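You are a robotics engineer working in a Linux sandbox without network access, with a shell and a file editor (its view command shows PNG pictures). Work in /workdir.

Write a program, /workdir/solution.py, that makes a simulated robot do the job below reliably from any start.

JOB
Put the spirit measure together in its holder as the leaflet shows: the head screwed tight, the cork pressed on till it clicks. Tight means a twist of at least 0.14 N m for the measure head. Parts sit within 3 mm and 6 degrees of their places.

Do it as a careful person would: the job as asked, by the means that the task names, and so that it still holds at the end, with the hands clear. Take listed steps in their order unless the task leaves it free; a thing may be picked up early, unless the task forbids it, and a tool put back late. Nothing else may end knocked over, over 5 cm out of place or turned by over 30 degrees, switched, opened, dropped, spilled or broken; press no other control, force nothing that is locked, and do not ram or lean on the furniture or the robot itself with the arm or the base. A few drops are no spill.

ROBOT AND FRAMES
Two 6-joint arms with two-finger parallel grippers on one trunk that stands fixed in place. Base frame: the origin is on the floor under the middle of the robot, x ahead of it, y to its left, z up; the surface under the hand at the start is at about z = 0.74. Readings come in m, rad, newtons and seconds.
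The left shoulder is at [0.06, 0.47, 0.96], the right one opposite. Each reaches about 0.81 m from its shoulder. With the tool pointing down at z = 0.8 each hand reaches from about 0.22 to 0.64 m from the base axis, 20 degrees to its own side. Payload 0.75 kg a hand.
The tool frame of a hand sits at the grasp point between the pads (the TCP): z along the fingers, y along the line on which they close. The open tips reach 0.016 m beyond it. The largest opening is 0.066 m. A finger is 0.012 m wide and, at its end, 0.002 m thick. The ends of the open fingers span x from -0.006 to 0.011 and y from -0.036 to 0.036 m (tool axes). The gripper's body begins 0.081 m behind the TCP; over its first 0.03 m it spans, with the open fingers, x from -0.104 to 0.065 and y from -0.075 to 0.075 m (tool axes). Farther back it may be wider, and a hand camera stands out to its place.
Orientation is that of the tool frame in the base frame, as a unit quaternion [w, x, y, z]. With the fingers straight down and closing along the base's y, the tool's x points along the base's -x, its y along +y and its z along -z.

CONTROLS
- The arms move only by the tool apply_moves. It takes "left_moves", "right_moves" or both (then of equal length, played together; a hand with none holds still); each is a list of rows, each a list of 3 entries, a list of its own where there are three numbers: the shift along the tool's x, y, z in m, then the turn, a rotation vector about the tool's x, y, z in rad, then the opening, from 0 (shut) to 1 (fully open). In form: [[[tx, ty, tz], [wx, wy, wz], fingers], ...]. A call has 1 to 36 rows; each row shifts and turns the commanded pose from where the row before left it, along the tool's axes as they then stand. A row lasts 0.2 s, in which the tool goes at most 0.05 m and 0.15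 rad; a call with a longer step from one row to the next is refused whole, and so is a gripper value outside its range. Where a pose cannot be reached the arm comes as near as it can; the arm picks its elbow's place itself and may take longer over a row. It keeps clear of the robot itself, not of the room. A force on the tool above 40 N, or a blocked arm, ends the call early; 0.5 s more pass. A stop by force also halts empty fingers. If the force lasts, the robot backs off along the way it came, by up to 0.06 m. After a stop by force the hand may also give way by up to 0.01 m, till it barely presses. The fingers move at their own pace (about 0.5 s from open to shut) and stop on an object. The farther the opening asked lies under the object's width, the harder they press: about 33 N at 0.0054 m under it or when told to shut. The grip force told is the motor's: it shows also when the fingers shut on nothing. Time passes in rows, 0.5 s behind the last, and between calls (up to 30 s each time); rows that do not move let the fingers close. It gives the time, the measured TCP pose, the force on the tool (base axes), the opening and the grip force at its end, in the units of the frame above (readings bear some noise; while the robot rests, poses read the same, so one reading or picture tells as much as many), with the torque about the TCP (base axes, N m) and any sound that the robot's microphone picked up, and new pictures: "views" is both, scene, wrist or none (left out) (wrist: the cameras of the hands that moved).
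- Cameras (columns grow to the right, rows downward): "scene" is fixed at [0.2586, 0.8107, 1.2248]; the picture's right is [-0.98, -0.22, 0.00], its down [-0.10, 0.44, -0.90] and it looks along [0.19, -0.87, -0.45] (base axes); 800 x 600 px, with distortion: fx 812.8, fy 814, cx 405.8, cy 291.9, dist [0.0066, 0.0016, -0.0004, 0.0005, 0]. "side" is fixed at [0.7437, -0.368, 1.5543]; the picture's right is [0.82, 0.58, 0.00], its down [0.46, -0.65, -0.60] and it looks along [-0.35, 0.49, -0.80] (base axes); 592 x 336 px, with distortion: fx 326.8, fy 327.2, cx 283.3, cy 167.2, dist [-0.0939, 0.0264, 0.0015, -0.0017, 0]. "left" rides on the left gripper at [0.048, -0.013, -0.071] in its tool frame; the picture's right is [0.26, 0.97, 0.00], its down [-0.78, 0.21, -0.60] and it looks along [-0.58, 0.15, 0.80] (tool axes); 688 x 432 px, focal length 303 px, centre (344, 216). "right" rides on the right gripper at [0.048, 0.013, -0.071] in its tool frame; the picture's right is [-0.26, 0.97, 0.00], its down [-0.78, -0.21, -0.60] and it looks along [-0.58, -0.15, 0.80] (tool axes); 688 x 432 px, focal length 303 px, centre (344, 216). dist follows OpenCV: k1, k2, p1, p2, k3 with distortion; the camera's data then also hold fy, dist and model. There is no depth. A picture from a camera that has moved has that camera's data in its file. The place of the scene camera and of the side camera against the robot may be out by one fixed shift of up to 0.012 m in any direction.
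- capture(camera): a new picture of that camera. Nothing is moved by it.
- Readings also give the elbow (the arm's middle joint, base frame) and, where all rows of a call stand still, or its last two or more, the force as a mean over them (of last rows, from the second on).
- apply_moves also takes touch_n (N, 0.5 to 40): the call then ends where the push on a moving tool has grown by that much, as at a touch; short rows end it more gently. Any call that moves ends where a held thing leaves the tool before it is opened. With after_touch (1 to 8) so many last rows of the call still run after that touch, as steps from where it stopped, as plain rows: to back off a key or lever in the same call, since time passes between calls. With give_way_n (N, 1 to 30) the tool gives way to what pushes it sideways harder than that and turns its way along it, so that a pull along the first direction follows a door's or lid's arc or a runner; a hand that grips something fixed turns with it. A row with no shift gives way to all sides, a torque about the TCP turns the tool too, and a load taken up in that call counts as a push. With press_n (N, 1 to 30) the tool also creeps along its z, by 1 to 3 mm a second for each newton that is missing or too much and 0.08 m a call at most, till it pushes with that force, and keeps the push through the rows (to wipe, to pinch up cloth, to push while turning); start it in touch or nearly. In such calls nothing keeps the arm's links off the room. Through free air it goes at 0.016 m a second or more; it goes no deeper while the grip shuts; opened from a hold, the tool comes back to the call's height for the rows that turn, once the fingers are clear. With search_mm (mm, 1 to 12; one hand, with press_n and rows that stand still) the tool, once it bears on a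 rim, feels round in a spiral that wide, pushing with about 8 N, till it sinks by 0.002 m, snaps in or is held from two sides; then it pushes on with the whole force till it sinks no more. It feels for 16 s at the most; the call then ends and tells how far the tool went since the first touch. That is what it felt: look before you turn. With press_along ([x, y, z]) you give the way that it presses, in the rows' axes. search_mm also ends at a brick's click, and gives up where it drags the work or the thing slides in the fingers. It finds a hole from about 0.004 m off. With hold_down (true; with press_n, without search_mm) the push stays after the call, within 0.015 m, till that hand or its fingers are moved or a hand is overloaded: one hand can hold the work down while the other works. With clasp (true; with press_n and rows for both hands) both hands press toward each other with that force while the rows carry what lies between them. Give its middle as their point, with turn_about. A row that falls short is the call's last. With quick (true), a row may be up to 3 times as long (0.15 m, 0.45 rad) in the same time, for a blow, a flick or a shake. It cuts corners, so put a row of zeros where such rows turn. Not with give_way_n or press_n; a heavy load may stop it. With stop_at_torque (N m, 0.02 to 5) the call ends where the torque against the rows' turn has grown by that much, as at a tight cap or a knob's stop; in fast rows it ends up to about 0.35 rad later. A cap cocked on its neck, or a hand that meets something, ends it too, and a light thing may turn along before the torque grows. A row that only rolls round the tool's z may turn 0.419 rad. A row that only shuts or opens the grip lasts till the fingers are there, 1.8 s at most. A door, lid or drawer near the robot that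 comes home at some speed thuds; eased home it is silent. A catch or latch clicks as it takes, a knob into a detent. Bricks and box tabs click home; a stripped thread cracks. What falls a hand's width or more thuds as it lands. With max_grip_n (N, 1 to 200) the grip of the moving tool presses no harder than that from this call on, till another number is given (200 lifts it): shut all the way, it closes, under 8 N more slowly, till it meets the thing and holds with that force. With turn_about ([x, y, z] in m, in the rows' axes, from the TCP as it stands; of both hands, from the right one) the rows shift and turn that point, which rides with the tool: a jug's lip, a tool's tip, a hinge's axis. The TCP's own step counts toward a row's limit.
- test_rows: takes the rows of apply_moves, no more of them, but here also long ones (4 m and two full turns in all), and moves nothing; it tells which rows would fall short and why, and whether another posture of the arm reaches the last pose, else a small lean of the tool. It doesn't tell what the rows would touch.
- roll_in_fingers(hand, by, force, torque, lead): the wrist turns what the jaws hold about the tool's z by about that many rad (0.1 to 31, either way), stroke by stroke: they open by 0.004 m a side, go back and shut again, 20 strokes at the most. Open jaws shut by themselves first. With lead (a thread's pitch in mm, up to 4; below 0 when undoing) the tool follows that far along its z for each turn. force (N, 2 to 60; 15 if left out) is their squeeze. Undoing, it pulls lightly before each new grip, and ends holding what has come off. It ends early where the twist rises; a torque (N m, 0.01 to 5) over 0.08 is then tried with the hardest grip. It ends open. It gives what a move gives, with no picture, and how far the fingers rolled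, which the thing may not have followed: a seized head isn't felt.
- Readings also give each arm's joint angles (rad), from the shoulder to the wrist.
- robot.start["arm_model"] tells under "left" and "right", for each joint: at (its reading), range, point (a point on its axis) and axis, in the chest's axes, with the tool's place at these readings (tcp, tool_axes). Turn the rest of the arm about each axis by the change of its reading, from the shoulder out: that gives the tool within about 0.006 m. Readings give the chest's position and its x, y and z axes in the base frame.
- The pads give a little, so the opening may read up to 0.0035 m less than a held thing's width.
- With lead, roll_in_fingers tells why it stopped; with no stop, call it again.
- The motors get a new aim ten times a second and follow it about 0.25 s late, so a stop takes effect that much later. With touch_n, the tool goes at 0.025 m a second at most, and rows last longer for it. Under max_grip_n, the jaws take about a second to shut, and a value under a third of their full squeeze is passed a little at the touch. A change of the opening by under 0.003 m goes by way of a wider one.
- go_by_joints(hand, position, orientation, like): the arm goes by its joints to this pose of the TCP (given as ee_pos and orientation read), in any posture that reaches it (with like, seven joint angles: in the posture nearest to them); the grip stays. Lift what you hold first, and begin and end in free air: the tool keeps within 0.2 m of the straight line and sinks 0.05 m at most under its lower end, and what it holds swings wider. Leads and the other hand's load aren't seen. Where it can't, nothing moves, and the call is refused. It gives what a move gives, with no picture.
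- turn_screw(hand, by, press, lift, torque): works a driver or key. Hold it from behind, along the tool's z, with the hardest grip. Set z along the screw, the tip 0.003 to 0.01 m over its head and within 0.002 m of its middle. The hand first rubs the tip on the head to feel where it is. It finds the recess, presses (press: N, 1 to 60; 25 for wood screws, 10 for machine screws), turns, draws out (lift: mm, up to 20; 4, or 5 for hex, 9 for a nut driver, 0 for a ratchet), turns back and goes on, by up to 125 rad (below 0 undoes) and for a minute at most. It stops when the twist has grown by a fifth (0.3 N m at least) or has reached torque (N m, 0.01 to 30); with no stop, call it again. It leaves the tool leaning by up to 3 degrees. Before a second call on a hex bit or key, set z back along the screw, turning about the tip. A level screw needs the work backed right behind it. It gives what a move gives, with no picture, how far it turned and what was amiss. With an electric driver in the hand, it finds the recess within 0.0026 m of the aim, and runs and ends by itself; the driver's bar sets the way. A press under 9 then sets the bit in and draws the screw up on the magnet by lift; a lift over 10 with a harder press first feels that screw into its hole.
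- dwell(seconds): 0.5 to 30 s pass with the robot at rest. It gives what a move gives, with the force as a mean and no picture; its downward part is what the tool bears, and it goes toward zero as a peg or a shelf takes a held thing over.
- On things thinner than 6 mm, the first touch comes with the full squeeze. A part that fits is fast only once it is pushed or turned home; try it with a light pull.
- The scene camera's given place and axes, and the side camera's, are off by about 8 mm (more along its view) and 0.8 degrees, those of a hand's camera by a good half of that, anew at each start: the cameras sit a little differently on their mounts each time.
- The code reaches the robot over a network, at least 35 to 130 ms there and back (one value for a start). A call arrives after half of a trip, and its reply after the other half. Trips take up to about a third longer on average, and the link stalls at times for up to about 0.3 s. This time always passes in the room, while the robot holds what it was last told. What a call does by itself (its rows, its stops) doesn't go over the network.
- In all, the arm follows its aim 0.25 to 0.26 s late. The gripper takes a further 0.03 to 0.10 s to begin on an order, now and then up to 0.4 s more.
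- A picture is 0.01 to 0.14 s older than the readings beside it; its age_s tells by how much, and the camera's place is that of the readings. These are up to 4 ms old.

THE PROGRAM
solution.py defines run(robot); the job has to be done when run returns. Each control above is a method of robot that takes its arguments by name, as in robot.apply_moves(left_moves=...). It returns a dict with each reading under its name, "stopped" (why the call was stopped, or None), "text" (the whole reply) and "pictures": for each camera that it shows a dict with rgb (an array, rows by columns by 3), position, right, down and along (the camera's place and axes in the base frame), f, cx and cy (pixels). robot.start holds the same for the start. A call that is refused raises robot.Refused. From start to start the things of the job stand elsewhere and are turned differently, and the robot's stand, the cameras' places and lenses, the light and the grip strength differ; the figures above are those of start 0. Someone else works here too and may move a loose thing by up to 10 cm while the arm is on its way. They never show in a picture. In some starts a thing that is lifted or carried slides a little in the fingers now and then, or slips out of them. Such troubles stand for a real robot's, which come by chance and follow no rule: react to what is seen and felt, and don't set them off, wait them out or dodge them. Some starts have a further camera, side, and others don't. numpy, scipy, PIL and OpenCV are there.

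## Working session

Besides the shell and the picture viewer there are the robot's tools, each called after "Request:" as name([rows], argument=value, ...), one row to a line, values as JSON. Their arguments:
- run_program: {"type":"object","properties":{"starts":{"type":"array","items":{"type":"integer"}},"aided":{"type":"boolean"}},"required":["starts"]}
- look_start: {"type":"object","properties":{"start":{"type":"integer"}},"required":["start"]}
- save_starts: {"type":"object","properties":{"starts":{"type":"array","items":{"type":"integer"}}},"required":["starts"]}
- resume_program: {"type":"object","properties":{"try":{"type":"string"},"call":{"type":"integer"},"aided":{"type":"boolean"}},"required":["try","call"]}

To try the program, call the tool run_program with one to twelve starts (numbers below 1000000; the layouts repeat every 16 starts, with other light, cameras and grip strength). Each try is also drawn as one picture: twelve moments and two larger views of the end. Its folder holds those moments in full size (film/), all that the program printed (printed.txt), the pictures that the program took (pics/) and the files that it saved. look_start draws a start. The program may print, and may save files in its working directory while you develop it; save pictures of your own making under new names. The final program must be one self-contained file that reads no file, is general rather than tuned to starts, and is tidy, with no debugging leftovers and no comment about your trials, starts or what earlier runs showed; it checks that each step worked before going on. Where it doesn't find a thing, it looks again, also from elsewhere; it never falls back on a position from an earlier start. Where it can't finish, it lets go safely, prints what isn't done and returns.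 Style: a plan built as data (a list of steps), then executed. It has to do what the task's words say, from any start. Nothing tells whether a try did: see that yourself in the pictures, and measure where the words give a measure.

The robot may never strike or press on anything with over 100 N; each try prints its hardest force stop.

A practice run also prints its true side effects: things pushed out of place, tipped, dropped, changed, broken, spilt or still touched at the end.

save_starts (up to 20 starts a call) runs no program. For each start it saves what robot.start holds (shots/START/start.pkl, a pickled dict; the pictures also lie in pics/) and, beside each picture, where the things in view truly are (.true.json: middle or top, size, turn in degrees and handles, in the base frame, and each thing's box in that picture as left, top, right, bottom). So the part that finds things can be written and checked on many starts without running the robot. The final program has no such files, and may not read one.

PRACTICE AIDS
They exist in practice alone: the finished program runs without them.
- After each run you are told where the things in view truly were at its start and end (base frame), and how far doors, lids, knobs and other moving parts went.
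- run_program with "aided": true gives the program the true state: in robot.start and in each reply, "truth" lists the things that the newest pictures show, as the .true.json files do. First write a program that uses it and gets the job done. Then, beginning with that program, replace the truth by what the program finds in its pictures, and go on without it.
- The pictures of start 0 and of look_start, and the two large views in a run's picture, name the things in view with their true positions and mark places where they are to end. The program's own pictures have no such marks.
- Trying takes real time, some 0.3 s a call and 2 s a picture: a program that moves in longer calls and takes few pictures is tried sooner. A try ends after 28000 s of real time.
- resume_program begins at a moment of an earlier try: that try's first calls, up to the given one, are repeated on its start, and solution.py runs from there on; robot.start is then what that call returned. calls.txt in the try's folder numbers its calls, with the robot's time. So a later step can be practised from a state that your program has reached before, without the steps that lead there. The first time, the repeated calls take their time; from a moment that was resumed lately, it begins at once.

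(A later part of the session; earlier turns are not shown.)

```bash
cd /workdir; cat src/30_vision.py src/40_shapes.py
```

```text
# ---------------------------------------------------------------- pictures and outlines

def camera_pose(shot):
    left, _, right = np.linalg.svd(np.array([shot["right"], shot["down"], shot["along"]]).T)
    return pose(left @ right, shot["position"])


def sample(image, pixels, outside=0.0):
    """The image's values at an array of (column, row) places."""
    count = pixels.size // 2
    places = np.zeros((count // 256 + 1, 256, 2), np.float32)
    places.reshape(-1, 2)[:count] = np.clip(pixels.reshape(-1, 2), -99, 9999)
    values = cv2.remap(image, places, None, cv2.INTER_LINEAR, borderValue=(outside,) * 4)
    return values.reshape((-1,) + image.shape[2:])[:count].reshape(pixels.shape[:-1] + image.shape[2:])


def lattice(*axes):
    return np.stack(np.meshgrid(*axes, indexing="ij"), -1).reshape(-1, len(axes)).astype(float)


def span(reach, step):
    return np.arange(-round(reach / step), round(reach / step) + 1) * step


class Picture:
    """A picture, its camera's pose, and how near the robot itself comes at each pixel."""

    def __init__(self, shot):
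        self.focal = np.float32([shot["f"], shot.get("fy", shot["f"])])
        self.centre = np.float32([shot["cx"], shot["cy"]]) - 0.5
        rgb = np.ascontiguousarray(shot["rgb"])
        if "dist" in shot:
            lens = np.vstack([np.c_[np.diag(self.focal), self.centre], UP])
            rgb = cv2.undistort(rgb, lens, np.array(shot["dist"], float))
        self.image = cv2.GaussianBlur(rgb.astype(np.float32), (0, 0), 0.7)
        self.pose = camera_pose(shot)
        self.cover = np.full(rgb.shape[:2], 9.0, np.float32)
        self.arm, self.postures, self.maps = None, {}, {}

    def pixels(self, seen):
        """Pixels of points given in the camera's frame."""
        return seen[..., :2] / np.maximum(seen[..., 2:], 0.005) * self.focal + self.centre

    def shows(self, seen):
        return (seen[..., 2] > 0.02) & (sample(self.cover, self.pixels(seen), -999.0) > seen[..., 2])

    def update(self):
        """Set the camera's pose, and what the robot hides, by the arms' present calibration."""
        if self.arm:
            self.pose = self.arm.camera_at(self.q)
        self.cover[:], self.maps = 9.0, {}
        for arm, (q, jaws) in self.postures.items():
            self.hide_behind(apply(arm.tool_at(q), hand_hulls(arm.side, jaws)))
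            if arm is not self.arm:
                self.hide_behind(limb_hulls(arm, q))
        return self

    @property
    def q(self):
        return self.postures[self.arm][0]

    def masked(self, hulls=(), robot=True):
        """The same picture with more of it hidden, or with the robot in plain view."""
        other = copy.copy(self)
        other.cover, other.maps = np.where(robot, self.cover, np.float32(9)), {}
        other.hide_behind(hulls)
        return other

    def hide_behind(self, hulls):
        for hull in hulls:
            seen = apply(inverse(self.pose), hull)
            if seen[:, 2].min() > 0.004:
                mask = np.zeros(self.cover.shape, np.uint8)
                corners = cv2.convexHull(np.clip(self.pixels(seen), -5000, 5000).astype(np.int32))
                cv2.fillConvexPoly(mask, corners, 1)
                cv2.polylines(mask, [corners], True, 1, 5)
                np.minimum(self.cover, seen[:, 2].min(), out=self.cover, where=mask > 0)

    def directions(self, blur):
        """At each pixel, the direction of the edges nearby as a doubled angle, and whether the robot leaves it free."""
        if blur not in self.maps:
            gx, gy = (cv2.Sobel(self.image, -1, *order, scale=1 / 8) for order in ((1, 0), (0, 1)))
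            doubled = np.dstack([(gx * gx - gy * gy).sum(2), 2 * (gx * gy).sum(2)])
            strength, free = np.hypot(doubled[..., :1], doubled[..., 1:]), self.cover[..., None] > 8
            spread = cv2.GaussianBlur(free * np.dstack([doubled, strength]) / (strength + 40), (0, 0), blur)
            self.maps = {blur: free * np.dstack([spread[..., :2] / (spread[..., 2:] + 0.25), free])}
        return self.maps[blur]

    def edges(self, pixels, normals, reach):
        """How far along its normal each pixel is from the likeliest edge, and how clear that edge is."""
        along = span(reach + 2, 0.5)
        sideways = normals[:, ::-1] * [1, -1]
        strips = sample(self.image, pixels[:, None, None] + along[:, None, None] * normals[:, None, None]
                        + np.array([-1.5, 0, 1.5])[:, None] * sideways[:, None, None])
        across = np.linalg.norm((strips[:, 3:] - strips[:, :-3]).mean(2), axis=2) / 1.5
        skew = np.linalg.norm(strips[:, 2:-2, 2] - strips[:, 2:-2, 0], axis=2) / 3
        middle, places = across[:, 1:-1], along[2:-3] + 0.25
        peak = (middle >= across[:, :-2]) & (middle > across[:, 2:]) & (middle > 2 * skew[:, 1:])
        clarity = peak * middle ** 2 / (middle ** 2 + 16)
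        best, rows = (clarity * np.exp(-0.5 * (places / (0.6 * reach)) ** 2)).argmax(1), np.arange(len(pixels))
        a, b, c = (across[rows, best + k] for k in range(3))
        return places[best] + np.clip(0.25 * (a - c) / np.minimum(a - 2 * b + c, -1e-6), -0.5, 0.5), clarity[rows, best]


class Shape:
    """A thing's form in its own frame, given in millimetres.

    profile: (radius, height) round a turned part; rings (radius, height), sides (radius, height,
    radius, height) and lines: the edges that show; faces: parallelograms that hide;
    solids: (half length, half width, bottom, top) of boxes, or (radius, bottom, top) of cylinders.
    """

    def __init__(self, profile=(), rings=(), sides=(), lines=(), faces=(), solids=()):
        profile = np.reshape(profile, (-1, 2)) * MM
        self.cones = np.c_[profile[:-1], profile[1:]]
        self.rings = np.reshape(rings, (-1, 2)) * MM
        self.sides = np.reshape(sides, (-1, 4)) * MM
        self.lines = np.reshape(lines, (-1, 2, 3)) * MM
        faces = np.reshape(faces, (-1, 3, 3)) * MM
        u, v = faces[:, 1] - faces[:, 0], faces[:, 2] - faces[:, 0]
        self.corners, self.flatten = faces[:, 0], np.linalg.inv(np.stack([u, v, np.cross(u, v)], 1))
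        self.solids = [np.multiply(solid, MM) for solid in solids]

    def outline(self, eye, spacing):
        """Points and directions along all edges, hidden or not, for an eye in the thing's frame."""
        lines, facing, points, directions = list(self.lines), bearing(eye), [], []
        for r0, z0, r1, z1 in self.sides:
            cosine = (r0 + (r1 - r0) * (eye[2] - z0) / (z1 - z0)) / (norm(eye[:2]) + 1e-9)
            for sign in (-1, 1) if abs(cosine) < 1 else ():
                lines.append(np.array([[r0, 0, z0], [r1, 0, z1]]) @ about_z(facing + sign * np.arccos(cosine)).T)
        for a, b in lines:
            count = max(1, round(norm(b - a) / spacing))
            points.append(a + np.outer((np.arange(count) + 0.5) / count, b - a))
            directions.append(np.tile(unit(b - a), (count, 1)))
        for radius, z in self.rings:
            angles = facing + np.linspace(0, 2 * np.pi, max(8, int(2 * np.pi * radius / spacing)), endpoint=False)
            points.append(np.c_[radius * np.cos(angles), radius * np.sin(angles), np.full(len(angles), z)])
            directions.append(np.c_[-np.sin(angles), np.cos(angles), 0 * angles])
        return np.vstack(points), np.vstack(directions)

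    def hides(self, points, eye):
        """Which points the thing hides from the eye."""
        rays, hidden = eye - points, np.zeros(len(points), bool)
        least = 0.6 * MM / np.linalg.norm(rays, axis=1)
        with np.errstate(all="ignore"):
            r0, z0, r1, z1 = self.cones.T[..., None]
            z1 = z1 + 2e-5 * (z1 == z0)
            slope = (r1 - r0) / (z1 - z0)
            radius = r0 + slope * (points[:, 2] - z0)
            a = (rays[:, :2] ** 2).sum(1) - (slope * rays[:, 2]) ** 2
            b = (points[:, :2] * rays[:, :2]).sum(1) - radius * slope * rays[:, 2]
            root = np.sqrt(b * b - a * ((points[:, :2] ** 2).sum(1) - radius ** 2))
            for t in ((-b - root) / a, (root - b) / a):
                share = (points[:, 2] + t * rays[:, 2] - z0) / (z1 - z0)
                hidden |= ((t > least) & (t < 1) & (share > 0) & (share < 1)).any(0)
            start, way = (points - self.corners[:, None]) @ self.flatten, rays @ self.flatten
            t = -start[..., 2] / way[..., 2]
            hit = start[..., :2] + t[..., None] * way[..., :2]
            return hidden | ((t > least) & (t < 1) & (np.abs(hit - 0.5) < 0.5).all(2)).any(0)

    def distance(self, points):
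        """How far points in the thing's frame are from it."""
        nearest = np.full(len(points), 9.0)
        for *half, bottom, top in self.solids:
            level = np.abs(points[:, :2]) if len(half) == 2 else np.hypot(points[:, :1], points[:, 1:2])
            out = np.c_[level - half, np.maximum(bottom - points[:, 2], points[:, 2] - top)]
            nearest = np.minimum(nearest, np.linalg.norm(np.maximum(out, 0), axis=1) + np.minimum(out.max(1), 0))
        return nearest

    def clouds(self):
        """Points round each of the solids."""
        clouds = []
        for *half, bottom, top in self.solids:
            level = (lattice([-1, 1], np.linspace(-1, 1, 7)) * half if len(half) == 2 else
                     np.array([about_z(angle)[:2, 0] for angle in np.arange(12) * np.pi / 6]) * half)
            clouds.append(np.vstack([np.c_[level, np.full(len(level), z)] for z in np.linspace(bottom, top, 3)]))
        return clouds


class Sight:
    """A shape as one picture should show it; `frame` and the frames of `others` are in the camera's."""

    def __init__(self, picture, shape, frame, others=()):
        self.picture, self.shape, self.frame, self.others = picture, shape, frame, others

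    def trace(self, spacing=4, everywhere=False):
        """Find the visible points of the outline, their pixels and their normals."""
        eye = inverse(self.frame)[:3, 3]
        points, directions = self.shape.outline(eye, spacing * norm(eye) / self.picture.focal[0])
        seen = apply(self.frame, points)
        keep = (everywhere | self.picture.shows(seen)) & ~self.shape.hides(points, eye)
        for shape, frame in self.others:
            keep[keep] = ~shape.hides(apply(inverse(frame), seen[keep]), inverse(frame)[:3, 3])
        self.points, self.seen = points[keep], seen[keep]
        self.pixels = self.picture.pixels(self.seen)
        ahead = self.picture.pixels(apply(self.frame, self.points + 1e-4 * directions[keep]))
        self.normals = unit(ahead - self.pixels)[:, ::-1] * [-1, 1]
        return self

    def match(self, shifts, blur):
        """For many shifts in the camera's frame: the outline's summed agreement with the edges, and its points in view."""
        x, y = self.normals.T
        weights = np.zeros((len(x), 3, 2), np.float32)
        weights[:, 0, 0], weights[:, 1, 0], weights[:, 2, 1] = x * x - y * y, 2 * x * y, 1
        seen, maps, sums = self.seen.astype(np.float32), self.picture.directions(blur), []
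        for batch in np.array_split(shifts.astype(np.float32), len(shifts) * len(seen) // 100000 + 1):
            values = sample(maps, self.picture.pixels(batch[:, None] + seen))
            sums.append(values.reshape(len(batch), -1) @ weights.reshape(-1, 2))
        return np.vstack(sums).T


def fit(sights, sigma, reaches, start=None):
    """Find the x, near zero within sigma, for which the outlines sights(x) lie on the pictures' edges.

    Gives x, its information matrix, and for each sight the points on an edge and the points in view.
    """
    prior = np.diag(1 / np.square(sigma))
    x = np.zeros(len(prior)) if start is None else np.array(start, float)
    for reach in reaches:
        nudged, rows = [sights(x + 1e-6 * axis) for axis in np.eye(len(x))], []
        for k, sight in enumerate(sights(x)):
            picture = sight.trace().picture
            moves = np.array([picture.pixels(apply(other[k].frame, sight.points)) for other in nudged]) - sight.pixels
            rows.append(((moves * sight.normals).sum(2).T / 1e-6, *picture.edges(sight.pixels, sight.normals, reach)))
        slopes, offsets, clarity = (np.concatenate(column) for column in zip(*rows))
        step, scale = np.zeros(len(x)), max(0.5, reach / 4)
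        for _ in range(4):
            weights = clarity / (scale ** 2 + (offsets - slopes @ step) ** 2) / 4
            information = slopes.T @ (slopes * weights[:, None]) + prior
            step = np.linalg.solve(information, slopes.T @ (weights * offsets) - prior @ x)
        x = x + step
    tally = np.array([((clear * (np.abs(off - slope @ step) < 0.9)).sum(), len(off)) for slope, off, clear in rows])
    return x, information, tally


def share(tally):
    """The part of an outline that lies on edges; few points in view count for little."""
    hits, points = np.reshape(tally, (-1, 2)).sum(0)
    return hits / (points + 8)
# ---------------------------------------------------------------- what things look like

def rectangle(a, b, z):
    corners = [(-a, -b, z), (a, -b, z), (a, b, z), (-a, b, z)]
    return list(zip(corners, corners[1:] + corners[:1]))


def block_lines(a, b, bottom, top):
    return rectangle(a, b, bottom) + rectangle(a, b, top) + [(p, p[:2] + (top,)) for p, _ in rectangle(a, b, bottom)]


def walls(a, b, bottom, top):
    return [(p, q, p[:2] + (top,)) for p, q in rectangle(a, b, bottom)]


def lid(a, b, z):
    return [((-a, -b, z), (a, -b, z), (-a, b, z))]


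def finger_edges(sign):
    lines = [((7.5, 0, 17.1), (-0.5, 0, 17.1)), ((-2.1, 0.1, 15.1), (-26, 6.8, -50)), ((8.6, 2.6, 16), (14.3, 15, -12.5))]
    return Shape(lines=np.multiply(lines, [1, sign, 1]))


FINGER_EDGES = {sign: finger_edges(sign) for sign in (-1, 1)}
FINGER_SECTIONS = [(17, -1.5, 8.5, 0, 2.2), (2, -7, 11.5, 1.5, 8.7), (-14, -13, 15, 3, 15.7), (-30, -19, 19, 4.5, 23),
                   (-41, -23, 27, 5.5, 29), (-54, -28, 29, 7, 33), (-70, -32, 22, 9, 35)]
HAND_BOXES = [((-33, 23), (-75, 75), (-101, -69)), ((-108, -30), (-23, 23), (-142, -102)),
              ((-36, 30), (-28, 28), (-215, -101))]

SHAPES = {
    "holder": Shape(
        lines=rectangle(28.7, 53.7, 7.6) + block_lines(14.5, 37.5, 8, 20) + rectangle(9.5, 32.5, 18) + rectangle(9.5, 32.5, 8),
        faces=lid(28.7, 53.7, 7.6) + walls(14.5, 37.5, 8, 20) + walls(11.5, 34.5, 8, 20) + walls(9.5, 32.5, 8, 18),
        solids=[(29, 54, 0, 9), (14.5, 37.5, 0, 20)]),
    "board": Shape(
        lines=rectangle(99.7, 34.7, 7.7), faces=lid(99.7, 34.7, 7.7), solids=[(100, 35, 0, 8), (72, 8, 0, 21)]),
    "leaflet": Shape(
        lines=[((0, -210, 0), (0, 210, 0)), ((193, -210, 265), (193, 210, 265)),
               ((0, -210, 0), (193, -210, 265)), ((0, 210, 0), (193, 210, 265))],
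        faces=[((0, -210, 0), (0, 210, 0), (193, -210, 265))]),
    "body": Shape(
        profile=[(5.8, 10), (5.8, 24), (24, 40), (24, 56), (21.7, 56), (21.7, 46), (9, 46), (9, 94), (7, 94), (7, 46)],
        rings=[(24, 40), (24, 56), (21.7, 56), (9, 94), (7, 94)], sides=[(24, 40, 24, 56), (9, 56, 9, 94)],
        lines=block_lines(9, 32, 0, 10), faces=lid(9, 32, 10) + walls(9, 32, 0, 10),
        solids=[(9, 32, 0, 10), (24, 26, 56), (9, 0, 94)]),
    "spring": Shape(
        rings=[(5.6, 0.3), (5.6, 21.7)], sides=[(5.5, 0, 5.5, 22)], solids=[(5.8, 0, 22)]),
    "plunger": Shape(
        profile=[(0, 0), (2.6, 0), (2.6, 12), (5.8, 14), (5.8, 46), (0, 46)],
        rings=[(2.6, 0), (5.8, 14), (5.6, 45.7)], sides=[(2.6, 0, 2.6, 12), (5.8, 14, 5.8, 45.5)],
        solids=[(2.6, 0, 13), (5.8, 13, 46)]),
    "seal": Shape(
        profile=[(9.8, 0), (21, 0), (21, 5), (9.8, 5), (9.8, 0)],
        rings=[(21, 0), (21, 5), (9.8, 5)], sides=[(21, 0, 21, 5)], solids=[(21, 0, 5)]),
    "chamber": Shape(
        rings=[(21, 0), (21, 36), (18, 36)], sides=[(21, 0, 21, 36)], solids=[(21, 0, 36)]),
    "head": Shape(
        profile=[(0, 0), (24.4, 0), (25.3, 6), (25.3, 22), (25, 25), (23, 27), (6.8, 27), (6.8, 50), (5.6, 51), (0, 51)],
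        rings=[(24.4, 0), (25, 25), (23, 27), (6.8, 50)], sides=[(25.3, 6, 25.3, 22), (6.8, 27, 6.8, 50)],
        solids=[(25.5, 0, 27), (7, 0, 51)]),
    "cork": Shape(
        profile=[(7.2, 0), (12.5, 0), (12.5, 9), (10, 24), (7.2, 24), (7.2, 0)],
        rings=[(12.5, 0), (10, 24), (7.2, 24)], sides=[(12.5, 0, 12.5, 9), (12.5, 9, 10, 24)], solids=[(12.5, 0, 24)]),
}

# Where a thing's colour shows (radius, height), its brightness, warmth and greenness as logarithms, and their spread.
TINTS = {
    "board": ((26, 8), (5.35, 0.07, 0), (0.4, 0.2, 0.1)),
    "spring": ((2, 11), (4.5, -0.05, 0), (0.6, 0.18, 0.1)),
    "plunger": ((2, 30), (4.2, 0.65, 0.27), (0.8, 0.35, 0.12)),
    "seal": ((15.5, 4), (4.4, 1.2, -0.48), (0.7, 0.4, 0.2)),
    "chamber": ((10, 18), (4.65, -0.25, 0), (0.7, 0.35, 0.15)),
    "head": ((14, 14), (3.4, 0, -0.03), (0.6, 0.25, 0.15)),
    "cork": ((8, 9), (4.4, 0.6, 0.05), (0.6, 0.25, 0.1)),
}
RADIUS = {"body": 0.02, "spring": 0.006, "plunger": 0.006, "seal": 0.021, "chamber": 0.021, "head": 0.025, "cork": 0.012}
HEIGHT = {name: max(solid[-1] for solid in SHAPES[name].solids) for name in RADIUS}
PEG_SPACING, PEG_HEIGHT = 0.061, 0.018


def hand_hulls(side, jaws):
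    """The hand as convex pieces, each given by eight corners in the tool's frame."""
    rims = [lattice(section[1:3], np.add(section[3:], jaws / MM / 2), section[:1]) for section in FINGER_SECTIONS]
    fingers = [np.vstack(pair) * [1, sign, 1] for sign in (-1, 1) for pair in zip(rims, rims[1:])]
    camera = ((38, 66), (-29, -1) if side == "left" else (1, 29), (-98, -67))
    boxes = [np.vstack([lattice(x, y, [end]) for end in z]) for x, y, z in HAND_BOXES + [camera]]
    return np.array(fingers + boxes) * MM


def fill(hull, spacing):
    """Points on the surface of a convex piece."""
    cube = hull.reshape(2, 2, 2, 3)
    lengths = [np.linalg.norm(np.diff(cube, axis=k), axis=-1).max() for k in range(3)]
    steps = lattice(*[np.linspace(0, 1, int(length / spacing) + 2) for length in lengths])
    steps = steps[(steps % 1 == 0).any(1)]
    a, b, c = np.stack([1 - steps, steps], -1).transpose(1, 0, 2)
    return np.einsum("ni,nj,nk,ijkd->nd", a, b, c, cube)


@functools.lru_cache(maxsize=None)
def hand_cloud(side, jaws_mm):
    hulls = hand_hulls(side, jaws_mm * MM)
    return np.vstack([fill(hull, 0.024 if hull[:, 2].max() < -0.1 else 0.013) for hull in hulls])


def limb_hulls(arm, q):
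    """The upper arm and the forearm as convex pieces in the room."""
    elbow, wrist, _ = links(q + arm.errors[:6])
    sideways, hulls = about_z(q[0] + arm.errors[0])[:, 1], []
    for a, b in ((0 * elbow, elbow), (elbow, wrist)):
        rim = lattice([-0.035, 0.035], [-0.04, 0.04]) @ np.array([np.cross(sideways, unit(b - a)), sideways])
        ends = [rim + a + (b - a) * k / 6 for k in range(7)]
        hulls += [np.vstack(pair) for pair in zip(ends, ends[1:])]
    return apply(shifted(twist(arm.errors[6:12]), arm.shoulder), np.array(hulls))
```

```bash
cd /workdir; cat src/50_cell.py src/60_find.py src/70_calibrate.py
```

```text
# ---------------------------------------------------------------- the work cell

PLATFORM_FRONT, PLATFORM_TOP = 0.19, 0.84
TALLEST = 0.1
NEAREST_LEAFLET = 0.6
LEAFLET_NORMAL = unit(np.array([-265.0, 0, 193.0]))
ARM_GAP = 0.045


def standing(x, y, yaw=0.0, height=0.0):
    return pose(about_z(yaw), (x, y, TABLE + height))


class Cell:
    """The two arms, what is known to stand where, and moves that keep clear of it all."""

    def __init__(self, robot):
        self.robot = robot
        self.arms = left, right = [Arm(robot, side) for side in SIDES]
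        left.partner, right.partner = right, left
        self.places = {}
        self.built = ["holder"]
        self.surveyed = False
        self.random = np.random.default_rng(0)

    def picture(self, camera, shot=None):
        shot = shot or self.robot.capture(camera=camera)["pictures"][camera]
        picture = Picture(shot)
        for arm in self.arms:
            q = arm.q
            if arm.side == camera:
                picture.arm, q = arm, backward(shifted(picture.pose @ inverse(arm.mount), -arm.shoulder))
            picture.postures[arm] = q, arm.width
        return picture.update()

    def distance(self, points, ignore=()):
        """How near points come to the furniture and to the things on it."""
        x, _, z = points.T
        nearest = np.maximum(x - PLATFORM_FRONT, z - PLATFORM_TOP).min()
        if "table" not in ignore:
            nearest = min(nearest, z.min() - TABLE - (0 if self.surveyed else TALLEST))
        if not self.surveyed:
            nearest = min(nearest, ((points - (NEAREST_LEAFLET, 0, TABLE)) @ LEAFLET_NORMAL).min())
        for name, frame in self.places.items():
            if name == "leaflet":
                local = apply(inverse(frame), points)
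                gaps = np.c_[local @ LEAFLET_NORMAL, np.abs(local[:, 1]) - 0.215, local[:, 2] - 0.27]
                nearest = min(nearest, gaps.max(1).min())
            elif name not in ignore:
                near = points[np.linalg.norm(points - frame[:3, 3], axis=1) < nearest + 0.11]
                if len(near):
                    nearest = min(nearest, SHAPES[name].distance(apply(inverse(frame), near)).min())
        return float(nearest)

    def hand_points(self, arm, tool, jaws=None):
        return apply(tool, hand_cloud(arm.side, round((arm.width if jaws is None else jaws) / MM)))

    def arm_points(self, arm, q):
        tool = arm.tool_at(q)
        points = [self.hand_points(arm, tool), limb_hulls(arm, q)[:, 4:].reshape(-1, 3)]
        return np.vstack(points + ([apply(tool @ arm.held, cloud) for cloud in SHAPES[arm.load].clouds] if arm.load else []))

    def room(self, arm, q, partner):
        """The clearance of a whole arm and its load; `partner` is a tree of the other arm's points."""
        points = self.arm_points(arm, q)
        return min(self.distance(points), partner.query(points, distance_upper_bound=0.15)[0].min() - ARM_GAP)

    def partner_tree(self, arm):
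        return cKDTree(self.arm_points(arm.partner, arm.partner.q))

    def home(self, arm):
        sign = np.sign(arm.shoulder[1])
        return arm.joints_for(pose(pointing(-0.3 * sign, 0.3), (0.36, 0.45 * sign, 1.02)))

    def routes(self, arm, goal):
        """Ways to joint angles, each a list of stations, the plain ones first."""
        def raised(q, by):
            return np.clip(arm.joints_for(shifted(arm.tool_at(q), by)), LOWEST, HIGHEST)

        yield [goal]
        for height in (0.04, 0.08, 0.13):
            ends = [raised(q, UP * height) for q in (arm.q, goal)]
            yield from ([ends[1], goal], [ends[0], goal], ends + [goal])
        for _ in range(60):
            ends = [raised(q, self.random.uniform((-0.05, -0.04, 0), (0.02, 0.04, 0.12))) for q in (arm.q, goal)]
            middle = (ends[0] + ends[1]) / 2
            yield [ends[0], middle + self.random.uniform() * (self.home(arm) - middle), ends[1], goal]

    def path(self, arm, goal):
        """Joint angles along a way that is clear, the more so the farther it is from its ends."""
        partner = self.partner_tree(arm)
        ends = [(arm.tool_at(q)[:3, 3], self.room(arm, q, partner)) for q in (arm.q, goal)]

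        def clear(q):
            here = arm.tool_at(q)[:3, 3]
            needed = min([0.03] + [room - 3 * MM + 0.15 * norm(here - end) for end, room in ends])
            return self.room(arm, q, partner) > needed

        for stations in self.routes(arm, goal):
            path = []
            for a, b in zip([arm.q] + stations, stations):
                distance, angle = apart(forward(a), forward(b))
                count = int(max(distance / 0.033, angle / 0.12, np.abs(b - a).max() / 0.12)) + 1
                path += [a + (b - a) * (k + 1) / count for k in range(count)]
            if all(clear((a + b) / 2) and clear(b) for a, b in zip([arm.q] + path, path)):
                return path
        return None

    def travel(self, arm, goal, jaws=None):
        """Take an arm to joint angles, sending the other one home if it is in the way."""
        for _ in range(3):
            path = self.room(arm, goal, self.partner_tree(arm)) > 0 and self.path(arm, goal)
            if not path:
                self.park(arm.partner)
                path = self.path(arm, goal)
            if not path:
                raise Trouble(f"the {arm.side} arm finds no clear way")
            if arm.follow(path, jaws=jaws) and apart(arm.tool, arm.tool_at(goal))[0] < 0.01:
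                return
        raise Trouble(f"the {arm.side} arm does not get where it should")

    def park(self, arm):
        if np.abs(arm.q - self.home(arm)).max() > 0.1:
            arm.follow(self.path(arm, self.home(arm)) or [arm.q])

    def viewpoints(self, arm, target, distances, count=150, tilts=(0, 1.0), spread=0.0):
        """Joint angles with room to spare at which the camera has a point in view, clear of the fingers."""
        camera, partner = arm.camera_in_tool(), self.partner_tree(arm)
        for _ in range(count):
            ray = unit(np.array([spread * self.random.uniform(-1, 1), -0.36, 1]))
            turn = pointing(bearing(target - arm.shoulder) + self.random.uniform(-1.5, 1.5), self.random.uniform(*tilts))
            turn = turn @ about_z(spread * self.random.uniform(-2, 2))
            q = arm.joints_for(pose(turn, target - turn @ apply(camera, ray * self.random.uniform(*distances))))
            if leeway(q) > 0.03 and self.room(arm, q, partner) > 0.03:
                yield q
# ---------------------------------------------------------------- finding things

TINT_AXES = np.array([[1 / 3, 1, -0.5], [1 / 3, 0, 1], [1 / 3, -1, -0.5]])


def sight_of(picture, name, frame, others=None):
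    """A thing as a picture should show it, partly hidden by the `others` in front of it."""
    to_camera, eye = inverse(picture.pose), picture.pose[:3, 3]
    ray = unit(frame[:3, 3] - eye)
    near = [(SHAPES[other], to_camera @ place) for other, place in (others or {}).items()
            if other != name and other in RADIUS and norm(place[:3, 3] - eye - ray * (ray @ (place[:3, 3] - eye))) < 0.14]
    return Sight(picture, SHAPES[name], to_camera @ frame, near)


def tint_match(name, frame, shifts, picture):
    """How well the colours at a thing's place suit it, from 0 to 1, for many shifts."""
    if name not in TINTS:
        return 1.0
    (radius, height), tint, spread = TINTS[name]
    probes = apply(frame, np.array([about_z(k * np.pi / 3) @ (radius, 0, height) for k in range(6)]) * MM)
    colours = sample(picture.image, picture.pixels(apply(inverse(picture.pose), shifts[:, None] + probes)))
    return np.exp(-0.5 * (((np.log(colours + 4) @ TINT_AXES - tint) / spread) ** 2).sum(2)).mean(1)


def scan(name, frame, shifts, pictures, blur, others=None):
    """How well a thing agrees with the pictures at each of many small shifts from a pose."""
    total, count = np.zeros(len(shifts)), 20
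    some = frame[:3, 3] + shifts[::len(shifts) // 12 + 1]
    for picture in pictures:
        if name == "leaflet" or picture.shows(apply(inverse(picture.pose), some)).any():
            sight = sight_of(picture, name, frame, others).trace(2.5 * blur, True)
            if len(sight.points):
                agreement, points = sight.match(shifts @ picture.pose[:3, :3], blur)
                weight = min(1, 40 / len(sight.points))
                total += weight * agreement * (0.3 + 0.7 * tint_match(name, frame, shifts, picture))
                count += weight * points
    return total / count


def peaks(candidates, count, spacing):
    """The best of (score, pose) pairs that lie well apart."""
    best = []
    for score, frame in sorted(candidates, key=lambda pair: -pair[0]):
        if len(best) < count and all(norm(frame[:3, 3] - other[:3, 3]) > spacing for other in best):
            best.append(frame)
    return best


def sweep(name, frames, reach, step, pictures, blur, others=None):
    """The best level shift from each of some poses, as (score, pose) pairs."""
    shifts = lattice(span(reach, step), span(reach, step), [0])
    scores = [scan(name, frame, shifts, pictures, blur, others) for frame in frames]
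    return [(score.max(), shifted(frame, shifts[score.argmax()])) for score, frame in zip(scores, frames)]


def refine(name, frame, pictures, sigma, reaches, others=None):
    """Fit a thing's pose, starting from a guess; sigma is along and about its own axes.

    Gives the pose, its information matrix and the tally of its outline.
    """
    x, information, tally = fit(lambda x: [sight_of(p, name, frame @ twist(x), others) for p in pictures], sigma, reaches)
    return frame @ twist(x), information, tally


def ground(places, name, points):
    """How high above the table a thing would stand at some points; not a number where there is no room for it."""
    heights = np.zeros(len(points))
    for other, place in places.items():
        local = apply(inverse(place), points)
        x, y = np.abs(local[:, :2].T)
        if other == name:
            continue
        if other == "leaflet":
            heights[(local[:, 0] > 0) & (y < 0.21)] = np.nan
        elif other in RADIUS:
            level = points * (1, 1, 0) + UP * middle(other, place)[2]
            heights[SHAPES[other].distance(apply(inverse(place), level)) < min(RADIUS.get(name, 0) - 0.004, 0.008)] = np.nan
        else:
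            length, width, _, top = SHAPES[other].solids[0]
            on_peg = (other == "board") & (np.hypot(wrap(x, PEG_SPACING), y) < 0.012) & (x < length)
            heights[(x < length + 0.004) & (y < width + 0.004)] += 0.008 if name in RADIUS else np.nan
            heights[on_peg] += PEG_HEIGHT - top if name == "seal" else np.nan
    return heights


def middle(name, frame):
    return frame[:3, 3] + frame[:3, 2] * HEIGHT.get(name, 0) / 2


def silhouettes(places):
    """Convex pieces that cover the leaflet and the parts."""
    hulls = [apply(frame, cloud) for name, frame in places.items() if name in RADIUS for cloud in SHAPES[name].clouds]
    if "leaflet" in places:
        for u, v in lattice(np.arange(4), np.arange(-3, 3)):
            hulls.append(apply(places["leaflet"], lattice([u, u + 1], [v, v + 1]) @ [[48.3, 0, 66.3], [0, 70, 0]] * MM))
    return hulls


def freedom(name):
    """How far a fit may shift and turn a thing that stands somewhere."""
    return [0.005] * 3 + [0.01, 0.01, 1e-4 if name in RADIUS and name != "body" else 0.1]


def judge(name, frame, pictures, places):
    """Fit a thing in each picture that shows it well. Gives (picture, pose, information, share) for each."""
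    verdicts = []
    for picture in pictures:
        sight = sight_of(picture, name, frame, places).trace()
        whole = len(sight_of(picture, name, frame).trace(everywhere=True).points)
        if len(sight.points) > max(12, whole * (0.55 if name in RADIUS else 0.25)):
            start = sweep(name, [frame], 0.004, 0.001, [picture], 1.5, places)[0][1]
            fitted, information, tally = refine(name, start, [picture], freedom(name), [4, 3, 2, 2], places)
            tint = np.mean(tint_match(name, fitted, np.zeros((1, 3)), picture))
            verdicts.append((picture, fitted, information, share(tally) * min(1, 0.5 + tint)))
    return verdicts


def upright_rests(name):
    turns = {"leaflet": span(0.36, 0.06), "board": np.arange(15) * np.pi / 15, "body": np.arange(4) * np.pi / 4}
    return [pose(about_z(turn)) for turn in turns.get(name, [0])]


def search(name, rests, centres, pictures, places):
    """The score and the pose of the likeliest place within 0.05 of some centres, for a thing that rests in one of some ways."""
    others = {other: frame for other, frame in places.items() if other != name}
    views = [picture.masked(silhouettes(others)) for picture in pictures]
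    step = {"leaflet": 0.007, "board": 0.007, "body": 0.004, "head": 0.004, "seal": 0.004}.get(name, 0.0025)
    found, shifts = [], lattice(span(0.05, step), span(0.05, step), [0])
    for centre in centres:
        shifts[:, 2] = ground(others, name, shifts + (*centre, 0))
        free = shifts[np.isfinite(shifts[:, 2])]
        for rest in rests if len(free) else ():
            frame = standing(*centre) @ rest
            scores = scan(name, frame, free, views, max(2.0, step / 0.002))
            found.append((scores.max(), shifted(frame, free[scores.argmax()])))
    best = []
    for frame in peaks(found, 6, 0.02):
        turns = span(0.8, 0.1) if name == "body" else span(0.12, 0.03) if name not in RADIUS else [0]
        frames = [pose(about_z(turn) @ frame[:3, :3], frame[:3, 3]) for turn in turns]
        frame = max(sweep(name, frames, 0.008, 0.002, views, 2.0), key=lambda pair: pair[0])[1]
        verdicts = judge(name, frame, pictures, others)
        best.append((sum(verdict[3] for verdict in verdicts) / (len(verdicts) + 0.3), frame))
    return max(best, key=lambda pair: pair[0], default=(0, None))
# ---------------------------------------------------------------- calibration on the holder

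ERROR_SIGMA = np.array([0.015, 0.015, 0.015, 0.04, 0.04, 0.04] + [0.005] * 3 + [0.008, 0.012, 0.006] + [0.005] * 3 + [0.01] * 3)
VIEW_NOISE = np.array([0.2 * MM] * 3 + [0.002] * 3)
VIEWS_PER_ARM = 6


def holder_guesses(pictures):
    """Where the holder may be, the likeliest place first."""
    tiles = [standing(*spot) for spot in lattice(np.arange(0.3, 0.7, 0.08), span(0.4, 0.08), np.arange(12) * np.pi / 12)]
    found = []
    for picture in pictures:
        for frame in peaks(sweep("holder", tiles, 0.04, 0.004, [picture], 2.0), 4, 0.03):
            frame, _, tally = refine("holder", frame, [picture], [0.01] * 3 + [0.02, 0.02, 0.2], [5, 4, 3, 2])
            found.append((share(tally), standing(*frame[:2, 3], bearing(frame[:3, 0]))))
    return peaks(found, 5, 0.04)


def see_holder(picture, guess, reach):
    """The holder's pose in a hand camera's frame and its covariance, or None if it doesn't show."""
    turns = [guess @ pose(about_z(turn)) for turn in span(3 * reach, 0.06)]
    frames = [shifted(turned, UP * height) for turned in turns for height in span(reach / 3, 0.006)]
    best = None
    for frame in peaks(sweep("holder", frames, reach, 0.002, [picture], 2.5), 3, 0.002):
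        frame, information, tally = refine("holder", frame, [picture], [0.02] * 3 + [0.1] * 3, [6, 5, 4, 3, 2, 2])
        if best is None or share(tally) > best[0]:
            best = share(tally), inverse(picture.pose) @ frame, np.linalg.inv(information) + np.diag(VIEW_NOISE ** 2)
    return best[1:] if best[0] > 0.5 else None


def see_fingers(arm, pictures):
    """How the camera sits on the hand, from the open fingers in its pictures, and the covariance of that."""
    def sights(x):
        return [Sight(picture, FINGER_EDGES[sign], inverse(arm.mount @ twist(x)) @ pose(None, (0, sign * OPENING / 2, 0)))
                for picture in pictures for sign in (-1, 1)]

    shifts = lattice(span(0.013, 0.0008), span(0.013, 0.0008), span(0.014, 0.002))
    scores = 0
    for sight in sights(np.zeros(6)):
        scores = scores + sight.trace(10).match(shifts, 2.5)[0]
    starts = peaks([(scores[k], pose(None, -shifts[k])) for k in np.argsort(-scores)[:200]], 3, 0.003)
    fits = [fit(sights, ERROR_SIGMA[12:], [6, 4, 3, 2, 2], np.r_[start[:3, 3], 0, 0, 0]) for start in starts]
    x, information, _ = max(fits, key=lambda result: share(result[2]))
    return x, np.linalg.inv(information) * len(pictures)


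def mismatch(camera, place, seen):
    off = inverse(camera @ seen) @ place
    return np.r_[off[:3, 3], rotation_vector(off[:3, :3])]


def slopes_of(function, x):
    value = function(x)
    return np.array([function(x + 1e-6 * axis) - value for axis in np.eye(len(x))]).T / 1e-6


def whitener(covariance):
    return np.linalg.inv(np.linalg.cholesky(covariance))


class Calibration:
    """The errors of both arms, and the places of the things, that best explain all views of them."""

    def __init__(self, cell):
        self.cell, self.views, self.fingers = cell, [], {}
        self.information = np.diag(1 / np.tile(ERROR_SIGMA, 2) ** 2)

    def columns(self, arm):
        first = 18 * self.cell.arms.index(arm)
        return slice(first, first + 18)

    def places(self, x):
        names = dict.fromkeys(view[1] for view in self.views)
        return {name: pose(about_z(turn) @ self.cell.places[name][:3, :3], self.cell.places[name][:3, 3] + (dx, dy, 0))
                for name, (dx, dy, turn) in zip(names, x[36:].reshape(-1, 3))}

    def residuals(self, x):
        places, rows = self.places(x), [x[:36] / np.tile(ERROR_SIGMA, 2), x[36:]]
        for arm, (mount, covariance) in self.fingers.items():
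            rows.append(whitener(covariance) @ (x[self.columns(arm)][12:] - mount))
        cameras = {p: p.arm.camera_at(p.q, x[self.columns(p.arm)]) for p in {view[0] for view in self.views}}
        for picture, name, seen, weight in self.views:
            off = weight @ mismatch(cameras[picture], places[name], seen)
            rows.append(off * np.sqrt(np.log1p(off @ off / 16) / (off @ off / 16 + 1e-12)))
        return np.concatenate(rows)

    def solve(self):
        x = np.r_[self.cell.arms[0].errors, self.cell.arms[1].errors, np.zeros(3 * len({view[1] for view in self.views}))]
        result = least_squares(self.residuals, x, x_scale=0.01, max_nfev=12, ftol=1e-3)
        self.information = result.jac.T @ result.jac
        for arm in self.cell.arms:
            arm.errors = result.x[self.columns(arm)]
        self.cell.places.update(self.places(result.x))

    def add_landmark(self, name, pictures):
        """Take in the views of a thing that stands on the table; its turn counts for nothing, its size for little."""
        for picture, frame, information, score in judge(name, self.cell.places[name], pictures, self.cell.places):
            if score > 0.4:
                eye = inverse(frame) @ picture.pose[:, 3]
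                covariance = np.eye(6)
                covariance[:3, :3] = np.linalg.inv(information)[:3, :3] + np.outer(eye[:3], eye[:3]) * 0.02 ** 2
                covariance[:3, :3] += np.eye(3) * (0.4 * MM) ** 2
                self.views.append((picture, name, inverse(picture.pose) @ frame, whitener(covariance)))

    def next_view(self, arm, plain):
        """The viewpoint that tells the most; a plain one has the holder in the middle of the picture."""
        holder = self.cell.places["holder"]
        doubt = np.linalg.inv(self.information)[self.columns(arm), self.columns(arm)]

        def gain(q):
            seen = inverse(arm.camera_at(q)) @ holder
            slopes = slopes_of(lambda errors: mismatch(arm.camera_at(q, errors), holder, seen), arm.errors)
            slopes = slopes / VIEW_NOISE[:, None] / (seen[2, 3] / 0.2) ** 2
            return np.linalg.slogdet(np.eye(6) + slopes @ doubt @ slopes.T)[1] - 0.7 * np.abs(q - arm.q).max()

        options = self.cell.viewpoints(arm, holder[:3, 3], (0.19, 0.32), 300, (0, 0.7), 0.1 if plain else 0.4)
        q = max(options, key=gain, default=None)
        if q is None:
            raise Trouble(f"the {arm.side} hand cannot look at the holder")
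        return q

    def views_of(self, arm):
        return [view[0] for view in self.views if view[0].arm is arm]

    def add_view(self, arm):
        first = not self.views_of(arm)
        self.cell.travel(arm, self.next_view(arm, first))
        picture = self.cell.picture(arm.side)
        seen = see_holder(picture, self.cell.places["holder"], 0.05 if first else 0.02)
        if seen:
            self.views.append((picture, "holder", seen[0], whitener(seen[1])))
            self.fingers[arm] = see_fingers(arm, [view.masked(robot=False) for view in self.views_of(arm)[-4:]])
            self.solve()
            picture.update()
        return bool(seen)

    def run(self):
        """Find the holder, and look at it from all round with both hands."""
        cell = self.cell
        for arm in cell.arms:
            arm.grip(OPENING)
        fixed = [cell.picture(name, shot) for name, shot in cell.robot.start["pictures"].items() if name not in SIDES]
        for guess in holder_guesses(fixed):
            cell.places["holder"] = guess
            arm = cell.arms[int(guess[1, 3] < 0)]
            cell.park(arm.partner)
            if any(self.add_view(arm) for _ in range(2)):
                break
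        else:
            raise Trouble("the holder is not to be seen")
        for arm in (arm, arm.partner):
            cell.park(arm.partner)
            for _ in range(3 * VIEWS_PER_ARM):
                if len(self.views_of(arm)) < VIEWS_PER_ARM:
                    self.add_view(arm)
            if len(self.views_of(arm)) < VIEWS_PER_ARM:
                raise Trouble(f"the {arm.side} camera does not make out the holder")
```

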